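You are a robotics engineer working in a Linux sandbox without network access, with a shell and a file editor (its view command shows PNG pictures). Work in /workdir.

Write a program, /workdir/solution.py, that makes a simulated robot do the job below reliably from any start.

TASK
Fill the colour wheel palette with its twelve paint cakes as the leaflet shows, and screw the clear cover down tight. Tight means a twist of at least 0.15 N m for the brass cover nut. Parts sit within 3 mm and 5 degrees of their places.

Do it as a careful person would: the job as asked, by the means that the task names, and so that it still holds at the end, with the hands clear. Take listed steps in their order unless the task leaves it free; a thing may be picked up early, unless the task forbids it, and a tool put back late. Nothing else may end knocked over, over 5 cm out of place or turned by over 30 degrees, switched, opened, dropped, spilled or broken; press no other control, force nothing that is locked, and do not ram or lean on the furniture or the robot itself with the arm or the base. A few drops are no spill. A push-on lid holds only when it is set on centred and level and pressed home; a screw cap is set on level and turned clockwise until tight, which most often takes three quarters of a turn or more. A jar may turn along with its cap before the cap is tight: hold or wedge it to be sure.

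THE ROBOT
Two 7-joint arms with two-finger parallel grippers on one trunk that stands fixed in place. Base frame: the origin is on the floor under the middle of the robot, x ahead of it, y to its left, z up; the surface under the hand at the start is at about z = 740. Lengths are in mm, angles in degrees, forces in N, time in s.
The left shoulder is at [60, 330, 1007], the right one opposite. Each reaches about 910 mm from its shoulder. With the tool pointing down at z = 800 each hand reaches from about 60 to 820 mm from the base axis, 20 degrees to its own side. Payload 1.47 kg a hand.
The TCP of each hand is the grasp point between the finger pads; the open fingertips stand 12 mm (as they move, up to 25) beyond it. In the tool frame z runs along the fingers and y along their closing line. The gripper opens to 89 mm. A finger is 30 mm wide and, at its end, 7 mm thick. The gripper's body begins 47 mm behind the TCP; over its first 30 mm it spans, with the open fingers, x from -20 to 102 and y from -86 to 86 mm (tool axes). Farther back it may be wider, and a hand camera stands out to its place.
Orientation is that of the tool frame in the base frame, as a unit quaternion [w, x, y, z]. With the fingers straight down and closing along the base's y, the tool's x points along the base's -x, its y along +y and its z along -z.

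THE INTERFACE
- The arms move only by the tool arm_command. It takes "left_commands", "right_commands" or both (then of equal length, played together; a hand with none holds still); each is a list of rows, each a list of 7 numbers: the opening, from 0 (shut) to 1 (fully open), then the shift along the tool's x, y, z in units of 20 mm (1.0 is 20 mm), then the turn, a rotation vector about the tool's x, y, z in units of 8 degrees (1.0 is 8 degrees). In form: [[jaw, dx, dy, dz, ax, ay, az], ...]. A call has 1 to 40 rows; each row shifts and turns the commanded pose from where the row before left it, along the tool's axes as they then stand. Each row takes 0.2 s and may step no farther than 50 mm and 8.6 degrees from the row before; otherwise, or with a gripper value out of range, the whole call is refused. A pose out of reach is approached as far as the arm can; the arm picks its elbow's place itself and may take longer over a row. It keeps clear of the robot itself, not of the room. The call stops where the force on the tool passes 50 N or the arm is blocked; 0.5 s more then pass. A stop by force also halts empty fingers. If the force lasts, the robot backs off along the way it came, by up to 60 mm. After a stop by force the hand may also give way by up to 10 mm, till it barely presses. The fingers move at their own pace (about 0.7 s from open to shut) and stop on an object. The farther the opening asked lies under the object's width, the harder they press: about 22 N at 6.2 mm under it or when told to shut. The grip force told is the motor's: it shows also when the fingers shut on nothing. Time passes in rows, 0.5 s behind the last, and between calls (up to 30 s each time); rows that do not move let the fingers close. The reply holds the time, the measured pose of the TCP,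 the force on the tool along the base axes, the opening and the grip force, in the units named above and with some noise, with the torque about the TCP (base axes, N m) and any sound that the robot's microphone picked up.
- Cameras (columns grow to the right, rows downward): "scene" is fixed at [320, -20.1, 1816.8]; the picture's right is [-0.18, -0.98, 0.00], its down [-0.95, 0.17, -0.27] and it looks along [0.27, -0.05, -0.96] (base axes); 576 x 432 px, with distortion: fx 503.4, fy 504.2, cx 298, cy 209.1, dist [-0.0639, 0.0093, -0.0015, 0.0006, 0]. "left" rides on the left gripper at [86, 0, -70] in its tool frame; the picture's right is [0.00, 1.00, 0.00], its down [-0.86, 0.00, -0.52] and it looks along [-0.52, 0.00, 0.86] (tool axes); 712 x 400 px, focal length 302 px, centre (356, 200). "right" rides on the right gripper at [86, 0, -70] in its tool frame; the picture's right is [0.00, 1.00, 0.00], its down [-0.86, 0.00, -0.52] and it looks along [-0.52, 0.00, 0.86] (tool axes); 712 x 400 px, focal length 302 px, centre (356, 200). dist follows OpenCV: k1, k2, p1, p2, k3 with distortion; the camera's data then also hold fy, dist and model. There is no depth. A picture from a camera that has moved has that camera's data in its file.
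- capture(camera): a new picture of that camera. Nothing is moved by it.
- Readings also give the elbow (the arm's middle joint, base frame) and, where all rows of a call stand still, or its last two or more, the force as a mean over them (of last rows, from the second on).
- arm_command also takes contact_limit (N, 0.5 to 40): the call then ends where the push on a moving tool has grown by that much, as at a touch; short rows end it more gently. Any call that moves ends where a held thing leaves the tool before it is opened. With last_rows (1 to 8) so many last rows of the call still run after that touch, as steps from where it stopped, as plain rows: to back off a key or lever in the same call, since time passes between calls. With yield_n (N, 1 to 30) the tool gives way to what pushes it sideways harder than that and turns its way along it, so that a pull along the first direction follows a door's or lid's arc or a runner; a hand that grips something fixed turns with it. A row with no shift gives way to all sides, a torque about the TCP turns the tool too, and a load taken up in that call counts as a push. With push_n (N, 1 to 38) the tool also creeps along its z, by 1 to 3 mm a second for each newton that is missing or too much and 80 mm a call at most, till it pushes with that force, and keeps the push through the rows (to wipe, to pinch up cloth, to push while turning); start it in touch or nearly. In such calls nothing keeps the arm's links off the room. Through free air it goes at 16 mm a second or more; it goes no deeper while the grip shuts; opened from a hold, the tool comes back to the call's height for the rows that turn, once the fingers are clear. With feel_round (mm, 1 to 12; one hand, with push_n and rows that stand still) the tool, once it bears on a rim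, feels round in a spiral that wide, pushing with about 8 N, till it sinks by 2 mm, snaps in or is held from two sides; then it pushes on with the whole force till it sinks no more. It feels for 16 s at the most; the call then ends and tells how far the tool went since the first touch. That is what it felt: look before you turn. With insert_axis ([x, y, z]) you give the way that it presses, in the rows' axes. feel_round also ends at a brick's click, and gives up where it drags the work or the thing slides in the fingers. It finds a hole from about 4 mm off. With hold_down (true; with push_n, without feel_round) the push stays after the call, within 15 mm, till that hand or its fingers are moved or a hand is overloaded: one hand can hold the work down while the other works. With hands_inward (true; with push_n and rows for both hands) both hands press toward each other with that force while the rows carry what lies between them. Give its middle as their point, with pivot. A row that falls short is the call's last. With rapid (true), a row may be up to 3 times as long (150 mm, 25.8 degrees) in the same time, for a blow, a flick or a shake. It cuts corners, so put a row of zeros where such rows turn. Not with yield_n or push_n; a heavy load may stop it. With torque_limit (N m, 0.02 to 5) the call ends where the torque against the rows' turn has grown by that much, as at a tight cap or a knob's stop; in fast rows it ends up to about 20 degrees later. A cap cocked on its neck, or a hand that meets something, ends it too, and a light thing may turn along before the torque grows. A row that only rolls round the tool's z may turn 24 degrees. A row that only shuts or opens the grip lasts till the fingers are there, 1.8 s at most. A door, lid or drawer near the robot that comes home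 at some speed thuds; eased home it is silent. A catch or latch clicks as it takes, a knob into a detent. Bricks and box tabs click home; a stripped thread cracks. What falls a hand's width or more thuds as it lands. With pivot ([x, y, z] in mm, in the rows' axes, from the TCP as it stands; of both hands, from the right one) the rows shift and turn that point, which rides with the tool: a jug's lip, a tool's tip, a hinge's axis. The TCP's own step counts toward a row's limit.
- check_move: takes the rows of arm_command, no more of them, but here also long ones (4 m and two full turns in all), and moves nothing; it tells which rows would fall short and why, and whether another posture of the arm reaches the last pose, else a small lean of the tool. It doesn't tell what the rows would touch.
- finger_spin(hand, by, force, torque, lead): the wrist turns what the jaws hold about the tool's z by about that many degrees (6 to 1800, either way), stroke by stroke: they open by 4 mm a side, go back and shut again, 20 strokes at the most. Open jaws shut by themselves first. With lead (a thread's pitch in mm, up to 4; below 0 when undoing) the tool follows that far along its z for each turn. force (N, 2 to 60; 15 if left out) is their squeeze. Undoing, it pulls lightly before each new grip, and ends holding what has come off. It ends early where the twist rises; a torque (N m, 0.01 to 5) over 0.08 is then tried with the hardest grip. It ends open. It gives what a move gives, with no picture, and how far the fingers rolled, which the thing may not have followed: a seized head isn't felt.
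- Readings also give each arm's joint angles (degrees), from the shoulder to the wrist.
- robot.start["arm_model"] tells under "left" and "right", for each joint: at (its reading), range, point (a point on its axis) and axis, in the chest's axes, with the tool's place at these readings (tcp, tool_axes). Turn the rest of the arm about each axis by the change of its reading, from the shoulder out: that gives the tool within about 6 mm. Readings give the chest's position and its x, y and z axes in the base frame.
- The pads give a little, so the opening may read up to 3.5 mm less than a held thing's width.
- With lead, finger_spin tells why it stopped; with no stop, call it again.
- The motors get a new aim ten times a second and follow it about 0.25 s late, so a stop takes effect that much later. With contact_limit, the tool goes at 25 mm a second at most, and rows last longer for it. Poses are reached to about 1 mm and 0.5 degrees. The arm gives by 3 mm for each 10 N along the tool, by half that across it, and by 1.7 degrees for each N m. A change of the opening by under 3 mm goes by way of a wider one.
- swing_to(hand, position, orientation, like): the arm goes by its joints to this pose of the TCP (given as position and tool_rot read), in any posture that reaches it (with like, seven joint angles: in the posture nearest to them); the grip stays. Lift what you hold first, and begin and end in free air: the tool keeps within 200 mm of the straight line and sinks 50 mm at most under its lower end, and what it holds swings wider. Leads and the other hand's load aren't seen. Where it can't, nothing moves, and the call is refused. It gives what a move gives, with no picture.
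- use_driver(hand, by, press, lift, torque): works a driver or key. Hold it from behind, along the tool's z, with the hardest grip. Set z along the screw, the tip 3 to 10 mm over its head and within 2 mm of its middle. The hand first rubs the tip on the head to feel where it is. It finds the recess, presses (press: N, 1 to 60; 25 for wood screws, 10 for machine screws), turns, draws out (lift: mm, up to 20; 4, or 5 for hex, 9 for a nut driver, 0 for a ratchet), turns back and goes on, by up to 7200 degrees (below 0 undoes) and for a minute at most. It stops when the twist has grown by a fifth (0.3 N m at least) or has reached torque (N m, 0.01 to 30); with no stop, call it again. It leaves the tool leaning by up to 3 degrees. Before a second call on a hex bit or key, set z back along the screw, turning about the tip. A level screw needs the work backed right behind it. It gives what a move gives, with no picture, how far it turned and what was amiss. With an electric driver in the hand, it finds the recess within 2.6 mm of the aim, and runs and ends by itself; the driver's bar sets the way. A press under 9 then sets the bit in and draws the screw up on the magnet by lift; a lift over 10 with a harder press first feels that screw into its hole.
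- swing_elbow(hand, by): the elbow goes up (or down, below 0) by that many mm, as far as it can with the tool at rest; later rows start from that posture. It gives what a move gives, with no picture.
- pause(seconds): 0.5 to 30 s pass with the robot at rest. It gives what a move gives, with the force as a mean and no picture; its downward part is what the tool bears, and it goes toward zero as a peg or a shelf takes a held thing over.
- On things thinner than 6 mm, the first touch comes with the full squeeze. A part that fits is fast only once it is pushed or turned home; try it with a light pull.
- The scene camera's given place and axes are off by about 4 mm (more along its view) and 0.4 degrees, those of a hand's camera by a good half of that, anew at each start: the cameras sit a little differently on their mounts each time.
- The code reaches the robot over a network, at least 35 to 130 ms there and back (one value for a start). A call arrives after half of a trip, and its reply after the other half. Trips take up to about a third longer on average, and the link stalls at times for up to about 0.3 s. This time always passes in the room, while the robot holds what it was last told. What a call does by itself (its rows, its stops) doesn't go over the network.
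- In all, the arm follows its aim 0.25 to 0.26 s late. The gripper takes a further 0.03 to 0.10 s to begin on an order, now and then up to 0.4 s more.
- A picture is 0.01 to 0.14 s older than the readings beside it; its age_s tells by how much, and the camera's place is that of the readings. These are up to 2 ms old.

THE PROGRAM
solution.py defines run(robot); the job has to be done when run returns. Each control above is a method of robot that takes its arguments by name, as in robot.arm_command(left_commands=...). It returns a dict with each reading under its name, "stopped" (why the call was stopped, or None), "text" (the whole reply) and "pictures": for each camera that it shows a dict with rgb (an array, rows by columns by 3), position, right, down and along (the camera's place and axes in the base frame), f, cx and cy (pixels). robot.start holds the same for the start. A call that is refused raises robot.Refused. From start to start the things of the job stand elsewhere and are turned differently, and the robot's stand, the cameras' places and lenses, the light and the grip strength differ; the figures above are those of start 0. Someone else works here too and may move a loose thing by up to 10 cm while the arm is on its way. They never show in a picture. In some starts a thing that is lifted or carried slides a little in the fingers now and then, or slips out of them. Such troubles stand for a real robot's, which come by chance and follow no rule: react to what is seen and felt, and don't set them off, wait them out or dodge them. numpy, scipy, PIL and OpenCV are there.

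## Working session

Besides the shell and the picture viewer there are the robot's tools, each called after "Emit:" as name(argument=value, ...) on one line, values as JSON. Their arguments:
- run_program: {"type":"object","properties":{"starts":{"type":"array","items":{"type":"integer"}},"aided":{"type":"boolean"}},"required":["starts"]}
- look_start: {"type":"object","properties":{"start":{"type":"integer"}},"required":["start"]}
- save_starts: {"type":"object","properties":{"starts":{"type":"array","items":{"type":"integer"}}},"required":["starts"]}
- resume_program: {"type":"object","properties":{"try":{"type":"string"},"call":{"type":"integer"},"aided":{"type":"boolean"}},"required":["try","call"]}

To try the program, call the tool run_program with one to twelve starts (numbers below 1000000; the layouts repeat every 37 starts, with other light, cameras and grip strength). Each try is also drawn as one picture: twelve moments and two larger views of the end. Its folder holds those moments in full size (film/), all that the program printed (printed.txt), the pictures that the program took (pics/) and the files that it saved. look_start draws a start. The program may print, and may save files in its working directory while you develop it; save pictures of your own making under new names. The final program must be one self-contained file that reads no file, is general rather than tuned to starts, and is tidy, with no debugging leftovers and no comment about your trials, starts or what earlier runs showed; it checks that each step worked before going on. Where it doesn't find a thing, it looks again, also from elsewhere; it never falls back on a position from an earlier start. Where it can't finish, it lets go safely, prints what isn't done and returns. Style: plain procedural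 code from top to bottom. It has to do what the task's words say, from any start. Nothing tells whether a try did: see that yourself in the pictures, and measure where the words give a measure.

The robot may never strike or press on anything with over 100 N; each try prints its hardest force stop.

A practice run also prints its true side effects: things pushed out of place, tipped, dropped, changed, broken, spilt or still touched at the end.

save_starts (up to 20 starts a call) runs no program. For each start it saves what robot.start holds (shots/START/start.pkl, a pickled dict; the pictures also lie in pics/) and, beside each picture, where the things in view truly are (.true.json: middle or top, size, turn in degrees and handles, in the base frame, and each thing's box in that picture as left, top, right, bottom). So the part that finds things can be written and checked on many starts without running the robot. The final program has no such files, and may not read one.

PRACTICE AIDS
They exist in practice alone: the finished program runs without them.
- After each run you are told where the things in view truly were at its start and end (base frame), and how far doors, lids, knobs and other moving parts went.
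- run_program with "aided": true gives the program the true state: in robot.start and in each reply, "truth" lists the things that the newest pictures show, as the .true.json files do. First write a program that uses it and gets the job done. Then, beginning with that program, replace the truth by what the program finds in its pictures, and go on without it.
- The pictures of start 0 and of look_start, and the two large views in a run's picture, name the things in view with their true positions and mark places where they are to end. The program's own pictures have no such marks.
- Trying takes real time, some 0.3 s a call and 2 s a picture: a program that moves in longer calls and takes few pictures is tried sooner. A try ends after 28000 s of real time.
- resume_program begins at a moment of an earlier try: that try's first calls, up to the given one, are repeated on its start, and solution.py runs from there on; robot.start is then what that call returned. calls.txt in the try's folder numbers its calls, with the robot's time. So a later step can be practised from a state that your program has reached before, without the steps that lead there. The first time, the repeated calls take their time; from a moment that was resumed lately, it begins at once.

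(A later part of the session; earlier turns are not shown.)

```bash
cd /workdir && python dev/sum.py 014
```

```text
## 014_start1 Done. | calls 664 pics 97 cpu 96 |  feel 17 setdown 10
   yellow 110.2 c62 in_hand #14 -> [-0.4 -0.1 19.2] lean 7.3 sup 0.36 true [ 0.4 0.3 20.1] t0 was [-0.5, 0.0, 19.3, 8.0]
   yellow 122.1 c69 set_down None
   yellow 140.9 c81 in_hand #17 -> [-0.5 0.1 25.7] lean -0.5 sup 0.39 true [-0. -0.1 25.9] t3 was [-0.1, -0.0, 26.2, 0.0]
   orange 154.1 c93 plan_grasp left [795. 143. 775.] h2 t16 cost74 False
   orange 169.2 c103 in_hand #20 -> [-3.9 -0.1 21.9] lean 100.0 sup 0.36 true [-3.3 -0.4 21.7] t90 was [-4.0, -0.0, 21.7, 100.0]
   orange 190.7 c110 set_down None [7s]
   orange 217.7 c125 in_hand #23 -> [-0.5 0.1 24.1] lean -0.2 sup 0.33 true [-0.2 -0.3 23.9] t3 was [-0.5, -0.0, 24.4, -0.0]
   red 249.1 c145 in_hand #26 -> [ 0.6 0.1 24.8] lean -0.4 sup 0.46 true [ 1.3 -0.2 24.9] t3 was [0.5, 0.0, 25.0, -0.0]
   pink 289.8 c174 in_hand #29 -> [-1. 0.1 20.6] lean 15.6 sup 0.19 true [-0.6 -0.6 20.9] t4 was [-0.9, 0.0, 20.8, 16.0]
   pink 304.4 c182 in_hand #30 -> [-0.8 0.1 20.5] lean 15.4 sup 0.24 true [-0.2 0.5 21.1] t4 was [-1.0, 0.1, 20.6, 15.6]
   pink 329.5 c195 in_hand #31 -> [-0.8 0.1 20.4] lean 15.4 sup 0.25 true [-0.4 -0.2 21.2] t3 was [-0.8, 0.1, 20.5, 15.4]
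   pink 346.1 c205 put_in False [-3.2 -1. 14.1]
   pink 347.2 c207 in_hand #32 -> [-0.7 0.2 20.3] lean 15.3 sup 0.23 true [-0.3 0. 20.9] t4 was [-0.8, 0.1, 20.4, 15.4]
   pink 359.6 c214 set_down None
   pink 377.6 c226 in_hand #35 -> [ 0.6 0.1 25.8] lean -0.3 sup 0.30 true [ 1.2 0.3 26.3] t3 was [0.5, 0.0, 25.9, 0.0]
   purple 414.8 c252 in_hand #38 -> [-0.4 0.1 19.2] lean 8.0 sup 0.42 true [ 0.1 0.4 19.8] t3 was [-0.5, -0.0, 19.4, 8.0]
   purple 422.5 c261 ! arm_command {'push_n': 5, 'feel_round': 3} [311.7 -57.5 784.4] 25.5
   purple 441.9 c265 in_hand #39 -> [-0.2 0.1 19. ] lean 7.9 sup 0.36 true [ 0.2 -0.4 19. ] t3 was [-0.4, 0.1, 19.2, 8.0]
   purple 441.9 c265 palette_stands #39 False [381.9 -88.9 753.9] yaw -87.4 sup 0.23
   purple 441.9 c265 search_palette
   purple 457.9 c274 in_hand #42 -> [-0. 0.1 18.9] lean 7.8 sup 0.47 true [ 0.2 -0.2 19.4] t3 was [-0.2, 0.1, 19.0, 7.9]
   purple 466.5 c284 ! arm_command {'push_n': 5, 'feel_round': 3} [310.4 -66.4 784.4] 25.5
   purple 483.2 c288 in_hand #43 -> [ 0.1 0.2 18.8] lean 7.7 sup 0.39 true [ 0.4 0.5 19.8] t3 was [-0.0, 0.1, 18.9, 7.8]
   purple 483.2 c288 palette_stands #43 False [380.5 -92.1 754.1] yaw -85.4 sup 0.16
   purple 483.2 c288 search_palette
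   purple 499.2 c297 in_hand #46 -> [ 0.2 0.2 18.7] lean 7.7 sup 0.41 true [-0.2 -0.1 19.4] t2 was [0.1, 0.2, 18.8, 7.7]
   purple 514.3 c304 put_in False [-4.1 -3.6 14.7] [6s]
   purple 515.3 c306 in_hand #47 -> [ 0.2 0.2 18.7] lean 7.8 sup 0.44 true [ 0.9 -0.5 19.4] t4 was [0.2, 0.2, 18.7, 7.7]
   purple 527.9 c313 set_down None
   purple 545.5 c325 in_hand #50 -> [ 1.4 0.1 25.2] lean -0.5 sup 0.40 true [ 1.5 0. 25.7] t3 was [0.3, -0.0, 26.3, 0.0]
   blue 574.3 c348 in_hand #53 -> [ 1.4 0.1 25.6] lean -0.5 sup 0.32 true [ 2.4 -0.3 25.8] t3 was [1.4, 0.0, 25.8, -0.0]
   teal 599.0 c367 in_hand #56 -> [ 1.5 -0.1 24.9] lean -0.1 sup 0.38 true [ 2.1 0.1 25. ] t1 was [1.4, -0.0, 25.0, -0.0]
   teal 609.5 c374 set_down None
   teal 627.7 c385 in_hand #59 -> [-0.4 0.1 25.5] lean -0.2 sup 0.27 true [-0.3 0.2 25.9] t3 was [-0.4, 0.0, 25.8, -0.0]
   green 653.5 c405 in_hand #62 -> [ 0.1 -0.1 25.3] lean -0.3 sup 0.46 true [ 0.5 -0.2 25.7] t0 was [-0.1, -0.0, 25.4, -0.0]
   green 664.2 c412 set_down None
   green 680.6 c423 in_hand #65 -> [ 0.5 0.1 25.2] lean -0.1 sup 0.31 true [ 1.3 -0. 25.4] t3 was [0.5, 0.0, 25.5, -0.0]
   brown 709.8 c449 in_hand #68 -> [-0.1 -0.2 24.8] lean -0.4 sup 0.45 true [ 0.3 0.4 25.3] t0 was [-0.0, -0.0, 24.9, -0.0]
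   brown 722.2 c456 set_down None
   brown 741.4 c468 in_hand #71 -> [-1. 0. 25.2] lean -0.4 sup 0.33 true [-0.2 0.3 25.5] t3 was [-0.9, 0.0, 25.4, -0.0]
   black 771.2 c494 in_hand #74 -> [ 0.4 -0.1 19. ] lean -8.4 sup 0.42 true [ 0.8 0.2 19.1] t0 was [0.7, 0.0, 19.2, -8.0]
   black 782.8 c501 set_down None
   black 802.1 c512 in_hand #77 -> [-0.1 0.1 27.2] lean -0.9 sup 0.38 true [-0. 0.4 27.8] t3 was [0.1, -0.0, 25.3, -0.0]
   grey 836.7 c536 put_in False [-20.5 177.7 39. ]
   grey 837.7 c538 in_hand #80 -> [-4.4 0.1 18.1] lean 82.4 sup 0.38 true [-4.2 0.2 18. ] t90 was [-3.9, -0.0, 18.6, 82.0]
   grey 858.5 c545 set_down None [9s]
   grey 877.6 c558 in_hand #83 -> [-0. 0. 24.7] lean -0.4 sup 0.43 true [ 1.1 0.5 24.5] t3 was [-0.1, 0.0, 24.8, -0.0]
   white 910.5 c583 in_hand #86 -> [-0.1 -0.1 24.1] lean -0.7 sup 0.46 true [ 0.5 -0.2 23.9] t0 was [0.1, 0.0, 24.2, -0.0]
   white 920.2 c590 set_down None
   white 920.2 c591 ! arm_command {} [343.5 291.2 986.3] 66.8 row 9 (left hand): the arm was blocked (forearm on something outside); the commanded pose is now th
   white 943.8 c605 in_hand #89 -> [ 0.4 0.1 24.2] lean -0.0 sup 0.33 true [ 0.9 -0.1 24.3] t3 was [0.4, 0.0, 24.4, 0.0]
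   cover 963.5 c618 inspect #91 True [ 638.3 -382.9 760.1] t0>-142 s0.81 true [ 638. -383. 758.] t0
   cover 977.3 c627 in_hand #92 -> [ 0.3 0.2 22.3] lean 0.1 sup 0.14 true [ 0.5 0.1 24.2] t3 was [0.2, 0.0, 21.9, -0.0]
   nut 1005.4 c647 in_hand #95 -> [-0.9 0.1 25.5] lean -0.5 sup 0.30 true [ 0. -0.2 25.5] t5 was [0.0, -0.0, 22.7, -0.0]
## 014_start14 Done. | calls 535 pics 76 cpu 70 |  feel 4 setdown 7
   yellow 118.5 c66 in_hand #14 -> [-4.8 -0.2 20.3] lean 82.6 sup 0.39 true [-4.4 -0.1 18.8] t90 was [-3.5, -0.0, 18.9, 82.0]
   yellow 136.2 c73 set_down None [5s]
   yellow 162.0 c87 in_hand #17 -> [ 0.2 0.2 25.8] lean -0.1 sup 0.47 true [ 0.7 0.2 25.6] t1 was [0.3, 0.0, 25.8, -0.0]
   orange 190.0 c110 in_hand #20 -> [ 0.2 -0.2 25.7] lean -0.1 sup 0.33 true [-0.4 -0.2 25. ] t1 was [0.2, -0.0, 25.4, -0.0]
   orange 201.6 c117 set_down None
   orange 224.3 c130 in_hand #23 -> [-0.1 0.1 25.8] lean -0.8 sup 0.39 true [ 0.6 0.1 25.3] t0 was [-0.2, -0.0, 25.7, -0.0]
   red 260.0 c160 in_hand #26 -> [ 0.2 -0.2 19.3] lean 7.7 sup 0.24 true [ 0.5 0.2 19.5] t0 was [0.2, -0.0, 19.1, 8.0]
   red 271.6 c167 set_down None
   red 271.6 c168 ! arm_command {} [368. 246.8 969.5] 66.8 row 10 (left hand): the arm was blocked; the commanded pose is now the measured one
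   red 295.4 c182 in_hand #29 -> [ 0.4 0.2 25.7] lean -0.3 sup 0.38 true [ 0.4 0. 25.6] t1 was [0.3, 0.0, 25.7, -0.0]
   pink 322.2 c202 in_hand #32 -> [ 0.7 0.1 25.2] lean -0.2 sup 0.49 true [ 0.8 -0.3 24.9] t0 was [0.8, 0.0, 25.1, 0.0]
   purple 355.4 c227 in_hand #35 -> [ 1.1 -0.1 19. ] lean 8.1 sup 0.44 true [ 1.4 -0.3 18.5] t1 was [1.2, 0.0, 18.8, 8.0]
   purple 366.7 c234 set_down None
   purple 388.2 c246 in_hand #38 -> [ 0.1 0.1 25.4] lean -0.4 sup 0.34 true [ 0.4 -0. 25.4] t0 was [0.2, 0.0, 25.2, -0.0]
   blue 421.1 c271 in_hand #41 -> [ 0.5 0.1 25.4] lean -0.4 sup 0.41 true [ 1.1 0.2 25.2] t0 was [0.5, 0.0, 25.4, -0.0]
   teal 449.9 c294 in_hand #44 -> [-0.7 0.1 24.3] lean -1.0 sup 0.44 true [ 0.1 -0.2 24.3] t0 was [-0.5, 0.0, 24.2, -0.0]
   green 474.9 c314 in_hand #47 -> [ 0.3 -0.1 26. ] lean 0.1 sup 0.31 true [-0.2 -0.3 26.1] t0 was [0.4, -0.0, 25.9, 0.0]
   green 485.8 c321 set_down None
   green 505.4 c333 in_hand #50 -> [-1.3 0.1 24.6] lean -0.2 sup 0.35 true [-1.6 -0.3 25.1] t0 was [-1.1, 0.0, 24.7, 0.0]
   brown 534.9 c359 in_hand #53 -> [-0.5 0.1 24.3] lean 0.1 sup 0.44 true [-0.8 0.1 24.1] t0 was [-0.5, -0.0, 24.3, 0.0]
   black 561.5 c382 in_hand #56 -> [-0.4 0.2 26. ] lean -0.1 sup 0.23 true [-0.6 0.1 25.6] t0 was [-0.4, -0.0, 25.9, -0.0]
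   grey 597.1 c406 in_hand #59 -> [-1.1 0.1 25.7] lean -4.1 sup 0.41 true [-0.8 -0.5 24.4] t1 was [-0.4, -0.0, 25.0, 0.0]
   white 628.0 c432 in_hand #62 -> [-0.3 0. 23.4] lean -28.9 sup 0.23 true [-0.6 -0.5 22.1] t30 was [-0.0, 0.0, 23.4, -28.0]
   white 640.2 c439 set_down None
   white 664.2 c452 in_hand #65 -> [ 0.5 0. 26.1] lean -0.7 sup 0.47 true [ 0.7 0.6 25.9] t0 was [0.6, 0.0, 26.0, -0.0]
   cover 693.4 c475 in_hand #68 -> [-0.1 0.2 22.7] lean 0.2 sup 0.09 true [ 0.1 -0.3 23.4] t1 was [-0.0, -0.0, 22.6, 0.0]
   nut 717.7 c494 put_in False [-128.5 -165.5 -3.8]
   nut 718.8 c496 in_hand #71 -> [ 1.2 0. 23.6] lean -37.8 sup 0.14 true [ 0.7 0.2 24.3] t38 was [1.0, -0.0, 23.4, -38.0]
   nut 729.9 c503 set_down None
   nut 745.4 c515 in_hand #74 -> [-0. 0.1 22.6] lean 0.7 sup 0.20 true [ 0. 0.1 22.6] t1 was [0.0, -0.0, 22.5, 0.0]
   nut 897.8 c526 ! finger_spin {'hand': 'right', 'by': 30, 'torque': 0.22, 'lead': 1.0} [ 568.5 -154.9 829. ] 41.7 30.0
## 014_start4 Done. | calls 652 pics 96 cpu 98 |  feel 3 setdown 11
    77.4 c54 plan_slide [-28. -12. 0.]
   yellow 163.9 c95 in_hand #19 -> [ 0.4 -0.1 25. ] lean -0.6 sup 0.44 true [-0.1 -0.2 25.2] t0 was [0.7, 0.0, 25.1, 0.0]
   yellow 175.5 c102 set_down None
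   yellow 193.9 c114 in_hand #22 -> [ 0.2 -0. 24. ] lean -0.4 sup 0.40 true [ 0.9 -0.1 23.7] t0 was [0.1, -0.0, 24.1, -0.0]
   orange 222.0 c138 in_hand #25 -> [-0. -0.1 23.9] lean -0.3 sup 0.43 true [-1. 0.3 24. ] t0 was [0.9, 0.0, 24.3, 0.0]
   orange 232.2 c145 set_down None
   orange 250.0 c156 in_hand #28 -> [ 1. -0. 24.9] lean -0.2 sup 0.34 true [ 1.2 -0.2 25. ] t1 was [0.8, 0.0, 25.0, -0.0]
   red 277.8 c180 in_hand #31 -> [-1. -0.1 25.9] lean -0.2 sup 0.32 true [-1.1 -0.7 25.6] t0 was [-0.9, -0.0, 25.8, -0.0]
   red 290.1 c187 set_down None
   red 306.9 c198 in_hand #34 -> [ 0.4 0. 25.3] lean 0.4 sup 0.37 true [ 1.5 -0.1 25.4] t0 was [0.1, 0.0, 25.3, 1.0]
   pink 335.0 c222 in_hand #37 -> [ 0.2 -0.2 25.3] lean -0.3 sup 0.49 true [-0.1 0.2 25.1] t0 was [0.3, 0.0, 25.3, -0.0]
   pink 346.9 c229 set_down None
   pink 364.9 c240 in_hand #40 -> [ 1. 0. 23.9] lean 0.0 sup 0.40 true [ 1.5 0.3 24.2] t1 was [0.9, -0.0, 24.0, 0.0]
   purple 391.5 c263 in_hand #43 -> [-1.2 0. 25.1] lean -0.2 sup 0.40 true [-0.7 -0.3 25.3] t0 was [-0.8, -0.0, 25.3, 0.0]
   blue 421.2 c289 in_hand #46 -> [ 0.3 -0.1 25. ] lean -0.1 sup 0.37 true [-0.5 0.5 25.2] t0 was [0.4, 0.0, 25.0, 0.0]
   blue 432.1 c296 set_down None
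   blue 452.4 c308 in_hand #49 -> [-0.8 0. 25.6] lean -0.5 sup 0.36 true [-0.1 -0.1 25.6] t0 was [-0.8, -0.0, 25.7, -0.0]
   teal 485.2 c336 in_hand #52 -> [-4.5 -0.2 18.6] lean 83.1 sup 0.32 true [-4.3 0.2 17.8] t90 was [-3.3, -0.0, 17.6, 82.0]
   teal 508.8 c343 set_down None [10s]
   teal 536.6 c358 in_hand #55 -> [-0. -0. 25.3] lean -0.3 sup 0.31 true [ 0.2 0.2 26.1] t0 was [0.3, -0.0, 25.5, -0.0]
   green 564.1 c381 in_hand #58 -> [-1.3 -0.2 24.5] lean -0.1 sup 0.41 true [-1.3 0.2 24.1] t0 was [-1.3, 0.0, 24.3, -0.0]
   green 575.4 c388 set_down None
   brown 634.9 c422 in_hand #64 -> [-0.7 -0.2 21. ] lean 15.7 sup 0.33 true [-1.1 0.2 19.9] t0 was [-0.9, 0.0, 20.8, 16.0]
   brown 649.2 c429 set_down None
   brown 670.2 c442 in_hand #67 -> [-0.1 -0. 25.3] lean -0.2 sup 0.38 true [ 0.2 0.5 25.8] t0 was [0.1, 0.0, 25.4, -0.0]
   black 693.5 c461 put_in False [179.4 106.6 36.5]
   black 694.5 c463 in_hand #70 -> [-2.8 0. 23.5] lean 22.3 sup 0.20 true [-1.6 0. 23. ] t0 was [-2.1, 0.0, 22.7, 24.0]
   black 708.2 c470 set_down None
   black 725.7 c483 in_hand #73 -> [-0.2 0. 25.1] lean -0.1 sup 0.37 true [ 0.5 -0.5 24.9] t0 was [-0.4, 0.0, 25.1, -0.0]
   grey 768.2 c510 in_hand #76 -> [-4.8 -0.2 25. ] lean 37.8 sup 0.47 true [-4.6 -0.5 23.6] t0 was [-3.7, -0.0, 23.9, 40.0]
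   grey 784.1 c517 set_down None
   grey 795.6 c523 inspect #78 False [ 495.8 -144.4 750. ] t0>-11 s0.10 true [440. -60. 750.] t0
   grey 795.6 c523 search grey (array([ 495.6, -141.6, 750. ]),) from #79
   grey 803.2 c529 search -> [440.6 -61.3 750. ] t0>0 s0.60 true [440. -60. 750.] t0 [3s]
   grey 803.2 c529 take None [4s]
   grey 822.8 c541 in_hand #82 -> [ 0.2 -0. 24.8] lean -0.3 sup 0.36 true [ 0.3 0.3 25.4] t1 was [0.3, 0.0, 25.0, -0.0]
   white 852.4 c566 in_hand #85 -> [-0.1 -0.2 25.2] lean -0.1 sup 0.44 true [-1.1 -0.5 25.6] t0 was [0.1, 0.0, 25.2, 0.0]
   white 863.5 c573 set_down None
   white 881.5 c584 in_hand #88 -> [-0.1 -0. 26.6] lean -1.4 sup 0.51 true [ 1.3 0.4 25.7] t1 was [0.4, -0.0, 25.5, 0.0]
   cover 916.2 c611 in_hand #91 -> [-0.5 -0.1 22.9] lean 0.3 sup 0.13 true [-1.1 -0.3 24.2] t0 was [-0.3, 0.0, 22.9, 0.0]
   nut 942.5 c632 in_hand #94 -> [ 0.2 0. 22.3] lean 0.2 sup 0.29 true [ 0.3 0.5 22.9] t0 was [0.3, 0.0, 22.4, -0.0]
## 014_start9 Done. | calls 520 pics 81 cpu 73 |  feel 2 setdown 7
    73.6 c50 plan_slide [36. 0. 0.]
   yellow 164.1 c92 in_hand #19 -> [ 0.3 0.1 25.1] lean -0.2 sup 0.47 true [ 0.3 -0.1 24.8] t0 was [0.1, 0.0, 25.1, 0.0]
   orange 187.0 c110 in_hand #22 -> [-0.6 -0.1 25.2] lean -0.1 sup 0.46 true [-1.4 -0.4 25.2] t0 was [-0.2, -0.0, 25.3, -0.0]
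   orange 199.1 c117 set_down None
   red 245.3 c153 in_hand #28 -> [ 0.6 0.1 25.2] lean -0.2 sup 0.49 true [ 0.8 -0.1 25.1] t1 was [0.7, 0.0, 25.2, 0.0]
   pink 275.7 c178 in_hand #31 -> [ 0.1 0.1 24.9] lean -0.7 sup 0.44 true [ 0.4 -0.2 25. ] t0 was [-0.0, -0.0, 24.8, -0.0]
   purple 299.8 c198 in_hand #34 -> [-0.3 -0. 24.9] lean -0.8 sup 0.39 true [-0.9 -0.4 25.3] t0 was [0.0, 0.0, 24.8, -0.0]
   purple 310.3 c205 set_down None
   purple 329.4 c216 in_hand #37 -> [-0.9 0. 25.3] lean -0.2 sup 0.42 true [-0.7 0.2 25.3] t1 was [-0.8, 0.0, 25.3, -0.0]
   blue 355.1 c236 in_hand #40 -> [ 0.1 -0.1 19.7] lean 7.3 sup 0.34 true [-0.2 -0.1 19.5] t0 was [0.3, 0.0, 19.8, 8.0]
   blue 366.5 c243 set_down None
   blue 385.1 c254 in_hand #43 -> [-0.2 0.1 26.5] lean 0.1 sup 0.42 true [ 0.5 -0.3 26.3] t1 was [0.0, -0.0, 26.6, 0.0]
   teal 411.5 c275 in_hand #46 -> [-0.5 -0.1 21.5] lean 15.8 sup 0.26 true [-0.9 0. 21.4] t0 was [-0.6, 0.0, 21.5, 16.0]
   teal 424.0 c282 set_down None
   teal 424.0 c283 ! arm_command {} [415.2 250.5 979.1] 66.7 row 15 (left hand): the arm was blocked (forearm on something outside); the commanded pose is now t
   teal 447.4 c296 in_hand #49 -> [ 0.4 0.1 25.4] lean -0.4 sup 0.40 true [-0. 0.1 25.4] t0 was [0.5, -0.0, 25.3, -0.0]
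   green 471.9 c318 in_hand #52 -> [ 0.2 -0.1 25.6] lean -0.2 sup 0.38 true [-0.5 -0.5 25.3] t0 was [0.4, -0.0, 25.6, 0.0]
   green 482.8 c325 set_down None
   brown 524.4 c356 in_hand #58 -> [ 0.4 0. 22. ] lean -24.5 sup 0.18 true [-0.9 0.4 22.5] t24 was [0.7, -0.0, 22.0, -23.0]
   brown 537.2 c363 set_down None
   brown 556.8 c374 in_hand #61 -> [ 0.1 0. 24.7] lean -0.7 sup 0.47 true [ 0.1 0.1 24.6] t0 was [0.2, 0.0, 24.7, -0.0]
   black 583.5 c399 in_hand #64 -> [-0.3 -0.1 24.8] lean -0.1 sup 0.36 true [-0.8 0.3 24.5] t0 was [-0.2, -0.0, 24.7, -0.0]
   black 594.5 c406 set_down None
   black 613.3 c417 in_hand #67 -> [-0.8 0.1 23.7] lean -0.2 sup 0.44 true [-0.8 -0.3 23.2] t0 was [-0.7, -0.0, 23.6, 0.0]
   grey 644.1 c439 in_hand #70 -> [-0.8 0. 27.9] lean -4.4 sup 0.46 true [ 0.3 0.4 25.8] t0 was [0.4, 0.0, 26.1, -0.0]
   white 673.2 c460 in_hand #73 -> [ 0.2 0.1 25.1] lean -0.4 sup 0.35 true [ 0.3 0.5 25.3] t0 was [0.3, 0.0, 25.2, -0.0]
   cover 700.5 c480 in_hand #76 -> [ 0.4 0.1 23.6] lean 0.2 sup 0.12 true [ 0.7 -0.1 24.2] t0 was [0.3, 0.0, 23.6, 0.0]
   nut 725.6 c499 in_hand #79 -> [-0.7 0.1 22.5] lean 0.2 sup 0.30 true [-0.4 -0.3 22.2] t0 was [-0.5, 0.0, 22.5, 0.0]
```

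```bash
cd /workdir && grep -h "put_in True" runs/014_start1/trace.txt | awk '{$1="";$2="";print}' | tr -s ' ' | tr '\n' ';'; echo; grep -h "put_in True" runs/014_start14/trace.txt | awk '{$1="";$2="";$3="";$4="";print}' | tr -s ' ' | tr '\n' ';'; echo; grep -h -B1 -A1 "feel_round" runs/014_start{4,9,14}/trace.txt | grep put_in | tr -s ' '| tr '\n' ';'; echo; grep -h "set_up\|measure_pal" runs/014_start*/trace.txt | cut -c1-170| tr -s ' '; sed -n 585,594p runs/014_start1/calls.txt | cut -c1-200; grep -h -B3 -A3 "blocked" runs/014_start{1,9,14}/trace.txt | grep "swing\|plan_set\|blocked" | cut -c1-120 | tr -s ' '; grep -h "spin" runs/014_start*/trace.txt | grep -v "720.0 *$" | cut -c28-140 | tr -s ' '
```

```text
 put_in True [-0.7 -0.3 0.1]; put_in True [-0.1 -1. 0.2]; put_in True [-0.4 -0.5 -0.4]; put_in True [-0.3 -0.1 -0. ]; put_in True [-0.1 -1.7 0.1]; put_in True [-0.1 -0.7 -0.4]; put_in True [ 0.1 -0.2 -0.4]; put_in True [-0.4 0.2 -0.8]; put_in True [-0.3 0.1 -0.7]; put_in True [-2.1 0.8 -0.3]; put_in True [-0.2 -2.4 -0.4]; put_in True [-0.2 -0.8 0.1]; put_in True [ 0.2 -0. 1.1]; put_in True [-1.4 -0.4 5.4];
 [-0. 0.1 0.3]; [-0.7 0.1 0.1]; [ 0.9 -0.5 0.3]; [ 0.1 -0.9 0.1]; [-0.3 0.4 0.3]; [0. 0.3 0.6]; [-0.3 0. 0.6]; [0.4 0.1 0.3]; [-0.1 -0.6 0.3]; [-1.5 -0.7 0.4]; [-0.5 0.1 0.3]; [-0.4 0.2 0.4]; [-0.2 0.7 1.1]; [-0.2 -0.1 6.8];
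 613.4 c407 put_in True [-0.8 1.1 0.1] ; 742.6 c492 put_in True [-2. -0.6 0.3] ; 892.2 c593 put_in True [-0.1 -0.7 -0.7] ; 624.0 c422 put_in True [-0.1 -2.1 0.6] ; 650.9 c443 put_in True [-0.8 -1.3 -0.4] ; 333.2 c210 put_in True [ 0.1 -0.9 0.1] ; 399.7 c256 put_in True [-0.3 0.4 0.3] ; 578.6 c391 put_in True [-1.5 -0.7 0.4] ; 608.3 c415 put_in True [-0.5 0.1 0.3] ;
 65.0 c44 measure_palette True [387.5 -86. 754.3] t3>-179 yaw -88.9 sup 0.66 true [386. -86. 776.] t3 
 73.0 c50 set_up {'left': array([ 0.1, 0.7, 0.9, -0.1, 0.1, -0. ]), 'right': array([ 0.1, 0.1, 0.9, 0.1, -0.1, 0. ])} [ 793.9 -112.8 744. ]
 71.4 c48 measure_palette True [ 569.4 -154.9 757. ] t0>-137 yaw -0.7 sup 0.71 true [ 569. -155. 780.] t0 
 81.2 c54 set_up {'left': array([-1.9, 1.3, -1.7, 0. , 0.1, 0.2]), 'right': array([ 0.8, -0.3, 1.5, 0.2, -0.1, 0.3])} [ 792.2 -102.1 744. ]
 66.4 c48 measure_palette True [656.1 -52.9 757.4] t0>165 yaw 179.3 sup 0.69 true [656. -53. 780.] t0 
 77.4 c54 set_up {'left': array([ 1.8, -0.5, -1.6, -0.1, -0.2, -0. ]), 'right': array([ 0.2, 0.9, -1. , 0.2, 0.2, 0. ])} [890. -62. 744.]
 147.3 c83 measure_palette True [629.3 -64.2 757.4] t0>154 yaw 179.1 sup 0.68 true [629. -64. 780.] t0 
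 64.1 c44 measure_palette True [ 460.1 -212.9 756.9] t0>-146 yaw 95.6 sup 0.70 true [ 460. -213. 780.] t0 
 73.6 c50 set_up {'left': array([-0.7, -0.9, -2.9, 0.2, -0.2, 0.1]), 'right': array([ 2.5, 1.6, -1.5, -0. , -0.1, 0.1])} [ 795.3 -167. 744. ]
 147.9 c80 measure_palette True [ 495.5 -212.4 756.9] t0>-172 yaw 96.0 sup 0.71 true [ 495. -212. 780.] t0 
585 916.0 s arm_command
586 917.1 s arm_command
587 918.3 s arm_command
588 919.2 s arm_command
589 920.2 s pause
590 920.3 s capture
591 924.0 s arm_command
592 924.7 s arm_command
593 926.0 s swing_to
594 926.9 s arm_command
 920.2 c591 ! arm_command {} [343.5 291.2 986.3] 66.8 stopped in row 9 (left hand): the arm was blocked (forearm on
 924.7 c593 swing left [ 4. -29. 0. 138. 0. 70. 4.]
 424.0 c283 ! arm_command {} [415.2 250.5 979.1] 66.7 stopped in row 15 (left hand): the arm was blocked (forearm o
 429.6 c285 swing left [ 4. -29. 0. 138. 0. 70. 4.]
 271.6 c168 ! arm_command {} [368. 246.8 969.5] 66.8 stopped in row 10 (left hand): the arm was blocked; the comma
 275.6 c170 swing left [ 4. -29. -0. 139. 0. 70. 4.]
{'hand': 'right', 'by': 720, 'torque': 0.07, 'lead': 1.0} [ 372.5 -101. 825.9] 41.4 2.0 the twist at the wrist 
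{'hand': 'right', 'by': 30, 'torque': 0.22, 'lead': 1.0} [ 371.9 -101.2 826. ] 41.4 11.0 the twist at the wrist 
{'hand': 'right', 'by': 720, 'torque': 0.07, 'lead': 1.0} [ 568.4 -154.6 829.1] 41.7 675.0 the twist at the wris
{'hand': 'right', 'by': 30, 'torque': 0.22, 'lead': 1.0} [ 568.5 -154.9 829. ] 41.7 30.0 
{'hand': 'right', 'by': 30, 'torque': 0.22, 'lead': 1.0} [ 568.7 -154.7 829.1] 41.7 2.0 the twist at the wrist r
{'hand': 'right', 'by': 720, 'torque': 0.07, 'lead': 1.0} [626.7 -63. 828.2] 41.6 2.0 the twist at the wrist ros
{'hand': 'right', 'by': 30, 'torque': 0.22, 'lead': 1.0} [626.6 -62.9 828.2] 41.6 11.0 the twist at the wrist ros
{'hand': 'right', 'by': 720, 'torque': 0.07, 'lead': 1.0} [ 494.5 -212.6 829.7] 41.6 2.0 the twist at the wrist 
{'hand': 'right', 'by': 30, 'torque': 0.22, 'lead': 1.0} [ 494.3 -212.4 829.7] 41.6 11.0 the twist at the wrist 
```

```bash
cd /workdir && ls && wc -l src/* dev/*.py && cat build.sh && cat src/a_head.py src/b_move.py
```

```text
build.sh
dev
pics
runs
shots
solution.py
src
start0
truth.py
  143 src/a_head.py
  123 src/b_move.py
   77 src/c_view.py
  162 src/d_fit.py
  245 src/e_find.py
  211 src/f_plan.py
  163 src/g_track.py
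  222 src/h_job.py
   55 dev/base.py
   15 dev/chk.py
   63 dev/data.py
   49 dev/gather.py
   10 dev/geo.py
   22 dev/leaf.py
   20 dev/leaf2.py
   13 dev/mont.py
   30 dev/sum.py
   20 dev/t1.py
   16 dev/tr.py
   80 dev/trace.py
   31 dev/v0.py
   60 dev/v1.py
   37 dev/v2.py
   38 dev/v3.py
 1905 total
#!/bin/sh
cd /workdir
cat src/[a-h]_*.py > solution.py
[ "$1" = final ] || cat dev/trace.py >> solution.py
python -m py_compile solution.py && rm -rf __pycache__
"""Fill the colour wheel palette as the leaflet shows and screw its cover down.

The hand cameras find everything by fitting the known shapes to edges. The right hand fills
the wells and fits cover and nut. Cakes that are out of its reach, lean or lie on their side
are first stood upright on a free spot. Lengths are in mm, angles in degrees.
"""
from types import SimpleNamespace as Record

import cv2
import numpy as np
from scipy import ndimage, optimize
from scipy.spatial.transform import Rotation

# The leaflet's order, clockwise from the yellow dot; steps 2 to 5 take three cakes each.
CAKES = ["yellow", "orange", "red", "pink", "purple", "blue",
         "teal", "green", "brown", "black", "grey", "white"]
DOTS = {0: "yellow", 2: "red", 5: "blue"}
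# Linear colours as a share of the grey table's.
ALBEDO = {"yellow": (2.2, 1.4, 0.09), "orange": (2.1, 0.45, 0.07), "red": (1.6, 0.1, 0.1),
          "pink": (2.2, 0.37, 0.9), "purple": (0.52, 0.18, 1.05), "blue": (0.13, 0.25, 1.2),
          "teal": (0.08, 0.77, 0.7), "green": (0.25, 1.05, 0.12), "brown": (0.56, 0.22, 0.09),
          "black": (0.1, 0.1, 0.09), "grey": (0.75, 0.75, 0.75), "white": (2.2, 2.15, 2.0),
          "nut": (1.0, 0.65, 0.08)}
WOOD, ENAMEL = (0.71, 0.45, 0.24), (2.0, 2.0, 1.8)

# The round parts: radius, half height, and the height of a narrower foot.
CAKE, NUT, KNOB = (13.0, 10.0, 0.0), (14.0, 7.0, 4.0), (17.0, 9.5, 3.0)
CAKE_IN_WELL = (13.0, 10.0, 7.3)
ROUNDING = {CAKE: (0.6, 2.1), CAKE_IN_WELL: (0.6, 0.0), NUT: (1.0, 1.0), KNOB: (0.6, 0.0)}
COVER_RADIUS, COVER_PLATE, NUT_HOLE, NUT_BOSS = 96.0, 3.0, 4.0, 6.6
# The palette; heights count from the top of its disc.
DISC_RADIUS, DISC_THICK = 98.7, 8.4
WELL_CIRCLE, WELL_INNER, WELL_OUTER, WELL_HEIGHT = 75.0, 13.45, 16.65, 7.9
DOT_CIRCLE, DOT_RADIUS = 46.8, 7.0
HUB_RADIUS, HUB_HEIGHT, STUD_HEIGHT = 15.8, 22.3, 53.6
# Heights of a part's middle: where it meets its rim or the stud, to where it slides, where it ends.
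HEIGHTS = {"cake": (17.9, 10.6, 10.6), "cover": (63.1, 31.8, 31.8), "nut": (60.6, 54.5, 48.4)}
THREAD_LEAD, TWIST = 1.0, 0.22
# The work place. The leaflet leans back from just behind the board.
TABLE, BOARD_TOP, BOARD_HALF = 740.0, 749.0, np.array([160.0, 340.0])
LEAFLET_GAP, LEAFLET_LEAN, LEAFLET_HALF = 12.0, 0.58, 210.0
AREA = (235.0, 930.0, -680.0, 560.0)

# The robot.
SHOULDER = {"left": np.array([60.0, 330.0, 1007.0]), "right": np.array([60.0, -330.0, 1007.0])}
PARK = {"left": np.array([330.0, 310.0, 1000.0]), "right": np.array([330.0, -400.0, 1000.0])}
OTHER = {"left": "right", "right": "left"}
ARM_LINKS, WRIST_OFFSET, WRIST_LENGTH, REACH = (297.6, 351.2), 76.0, 247.0, 632.0
FULL_GAP, TIP = 89.0, 25.0
LOW, HIGH, SWING, HOVER = 826.0, 860.0, 910.0, 36.0
SURVEY = [("left", 406, 220, 15), ("left", 562, 220, 31), ("left", 682, 220, 31), ("right", 405, -330, 15),
          ("right", 622, -330, 31), ("right", 682, -50, 31), ("right", 562, -50, 31), ("right", 406, -50, 15)]
CAMERA_PLACE = np.array([86.0, 0.0, -70.0])
CAMERA_AXES = np.array([[0, 1, 0], [-0.8551, 0, -0.5186], [-0.5186, 0, 0.8551]]).T
TONES = np.array([[0.33, 0.7, -0.4], [0.34, -0.7, -0.4], [0.33, 0.0, 0.8]], np.float32)
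UP = np.array([0.0, 0.0, 1.0])
FLIP = np.diag([1.0, -1.0, -1.0])


class GiveUp(Exception):
    """The job can't be carried on."""


# ---------------------------------------------------------------- geometry

def unit(v):
    return v / np.maximum(np.linalg.norm(v, axis=-1, keepdims=True), 1e-9)


def length(v):
    return np.linalg.norm(v, axis=-1)


def turn(vector):
    return Rotation.from_rotvec(vector, degrees=True).as_matrix()


def level(angle):
    """The level unit vector with this compass angle."""
    a = np.radians(angle)
    return np.stack([np.cos(a), np.sin(a), 0 * a], axis=-1)


def compass(v):
    return np.degrees(np.arctan2(v[1], v[0]))


def angle_between(a, b):
    return np.degrees(np.arccos(np.clip(a @ b, -1, 1)))


def frame_about(axis, towards):
    """Axes with z along axis and x as near to towards as can be."""
    y = np.cross(axis, towards)
    y = unit(y if length(y) > 1e-6 else np.cross(axis, [0.6, 0.8, 0.0]))
    return np.column_stack([np.cross(y, axis), y, axis])


def tool(heading, tilt=0.0):
    """Fingers down, the camera's side towards heading and raised by tilt."""
    return turn(heading * UP) @ turn([0, -tilt, 0]) @ FLIP


def turn_between(a, b):
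    """The rotation vector that takes orientation a to b."""
    return Rotation.from_matrix(b @ a.T).as_rotvec(degrees=True)


def aligning(a, b):
    """The least turn that takes direction a to b."""
    return turn(angle_between(a, b) * unit(np.cross(a, b)))


def posture(hand, place, rot):
    """Joint angles of the arm's plain posture, elbow up, for a tool pose; and how far it stretches."""
    z, side = rot[:, 2], 1 if hand == "left" else -1
    flange = place - WRIST_LENGTH * z - SHOULDER[hand]
    forearm = unit(flange) - 0.5 * UP
    for _ in range(8):
        out = unit(forearm - (forearm @ z) * z)
        wrist = flange - WRIST_OFFSET * out
        span, slope, bearing = length(wrist), angle_between(unit(wrist), UP), compass(wrist)
        upper, lower = (np.degrees(np.arccos(np.clip((a * a + span * span - b * b) / (2 * a * span), -1, 1)))
                        for a, b in (ARM_LINKS, ARM_LINKS[::-1]))
        shoulder, pitch = slope - upper - 10.2, slope + lower + 12.8
        forearm = np.sin(np.radians(pitch)) * level(bearing) + np.cos(np.radians(pitch)) * UP
    across = level(bearing + 90)
    twist = np.degrees(np.arctan2(z @ across, z @ np.cross(across, forearm)))
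    roll = np.degrees(np.arctan2(rot[:, 1] @ out, rot[:, 0] @ out))
    return np.array([-side * bearing, shoulder, 0, pitch - shoulder, -side * twist,
                     angle_between(forearm, z), side * roll]), span


def strain(hand, place, rot):
    """A cost that grows as a tool pose nears the limits of the arm; infinite beyond them."""
    joints, span = posture(hand, place, rot)
    twist, bend, roll = np.abs(joints[4:])
    if span > REACH or joints[3] > 168 or twist > 105 or bend < 10 or roll > 163:
        return np.inf
    return (0.12 * max(0.0, roll - 110) + 0.1 * max(0.0, span - 605) + 0.3 * max(0.0, joints[3] - 150)
            + 0.6 * max(0.0, 28 - bend) + 0.1 * max(0.0, twist - 50))


# ---------------------------------------------------------------- moving

def measured(w, hand):
    q = w.reply[hand + "_tool_rot"]
    rot = Rotation.from_quat([q[1], q[2], q[3], q[0]]).as_matrix()
    return np.array(w.reply[hand + "_position"], float), rot


def gap(w, hand):
    return w.reply[hand + "_finger_gap"]


def holding(w, hand):
    return w.jaw[hand] == 0 and gap(w, hand) > 12


def send(w, hand, rows, **options):
    """Play rows. True if they all ran; if not, the aim is set to where the tool is."""
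    for i in range(0, len(rows), 40):
        w.reply = w.robot.arm_command(**{hand + "_commands": rows[i:i + 40]}, **options)
        if w.reply["stopped"]:
            w.aim[hand] = measured(w, hand)
            return False
    return True


def follow(w, hand, poses, step=40.0, **options):
    """Move straight from pose to pose, step mm a row. True if the tool got to the last one."""
    (place, rot), rows = w.aim[hand], []
    for goal, goal_rot in poses:
        way, swing = goal - place, turn_between(rot, goal_rot)
        count = int(np.ceil(max(length(way) / step, length(swing) / 7.5) - 1e-3))
        for _ in range(count):
            rows.append([w.jaw[hand], *(way @ rot / count / 20).tolist(), *(swing @ rot / count / 8).tolist()])
            place, rot = place + way / count, turn(swing / count) @ rot
    if not send(w, hand, rows, **options):
        return False
    reached = measured(w, hand)
    arrived = length(reached[0] - place) < 8.0 and length(turn_between(reached[1], rot)) < 2.5
    w.aim[hand] = (place, rot) if arrived else reached
    return arrived


def shift(w, hand, by, step=20.0, **options):
    place, rot = w.aim[hand]
    return follow(w, hand, [(place + by, rot)], step, **options)


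def home_in(w, hand, goal, rot, within, **options):
    """Move until the measured tool stands at a pose, in spite of the arm's play. False if it is stopped."""
    for share in (1.0, 0.7, 0.7, 0.7, 0.7, 0.7):
        (place, now), (aim, aim_rot) = measured(w, hand), w.aim[hand]
        error, twist = goal - place, turn_between(now, rot)
        if length((error @ rot)[:2]) < within and abs(error @ rot[:, 2]) < 1.2 and length(twist) < 0.8:
            break
        if not follow(w, hand, [(aim + share * error, turn(share * twist) @ aim_rot)], 10.0, **options):
            return False
    return True


def set_gap(w, hand, opening):
    w.jaw[hand] = opening / FULL_GAP
    send(w, hand, [[w.jaw[hand], 0, 0, 0, 0, 0, 0]] * 2)


def raised(place, height):
    return np.array([place[0], place[1], max(place[2], height)])


def easy_place(w, hand, place):
    """The nearest place where the hand, pointing down, can roll freely and clear of the leaflet."""
    away = (place - SHOULDER[hand])[:2]
    x, y = SHOULDER[hand][:2] + unit(away) * np.clip(length(away), 330.0, 670.0)
    return np.array([min(x, w.leaflet[0] - 55.0), y, place[2]])


def pointing_down(hand, place, roll):
    """The pose with the fingers straight down and the last joint at this angle."""
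    return place, tool(compass(place - SHOULDER[hand]) + (roll if hand == "left" else -roll))


def swing(w, hand, place, rot):
    """Go by the joints to a pose in free air, into the plain posture."""
    x, y, z, s = Rotation.from_matrix(rot).as_quat().tolist()
    try:
        w.reply = w.robot.swing_to(hand=hand, position=place.tolist(), orientation=[s, x, y, z],
                                   like=posture(hand, place, rot)[0].tolist())
    except w.robot.Refused:
        return
    w.aim[hand] = measured(w, hand)


def travel(w, hand, goal, rot, height=HIGH, second_try=False):
    """Take the hand up, across and down to a pose; the other hand makes way. True if it got there.
    Rolling the wrist by rows draws the elbow aside, so an empty hand rolls far by swinging."""
    other = OTHER[hand]
    if goal is not PARK[hand] and length(w.aim[other][0] - PARK[other]) > 30:
        travel(w, other, PARK[other], tool(0))
    laden, (start, start_rot) = holding(w, hand), w.aim[hand]
    step = 22.0 if laden else 45.0
    plain, roll = posture(hand, start, start_rot)[0], posture(hand, goal, rot)[0][6]
    drift = np.abs(w.reply[hand + "_joint angles"] - plain)[[2, 4]].max()
    by_joints = second_try or drift > (55 if laden else 25) or (abs(roll - plain[6]) > 45 and not laden)
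    if height < HIGH and any(length((start + t * (goal - start) - w.palette.centre)[:2]) < 60
                             for t in np.linspace(0, 1, 40)):
        height = HIGH
    ends = [easy_place(w, hand, raised(p, SWING if by_joints else height)) for p in (start, goal)]
    poses = [(raised(start, height), start_rot)]
    if by_joints:
        follow(w, hand, poses + [pointing_down(hand, ends[0], plain[6])], step)
        if holding(w, hand) == laden:
            swing(w, hand, *pointing_down(hand, ends[1], roll))
        if length(w.aim[hand][0] - ends[1]) > 10 or holding(w, hand) != laden:
            return False
        poses = []
    elif length(turn_between(start_rot, rot)) > 20 or abs(roll - plain[6]) > 90:
        poses += [pointing_down(hand, ends[0] + t * (ends[1] - ends[0]), plain[6] + t * (roll - plain[6]))
                  for t in np.linspace(0, 1, 2 + int(abs(roll - plain[6]) // 100))]
    if follow(w, hand, poses + [(raised(goal, height), rot), (goal, rot)], step):
        return True
    return not second_try and holding(w, hand) == laden and travel(w, hand, goal, rot, height, True)
```

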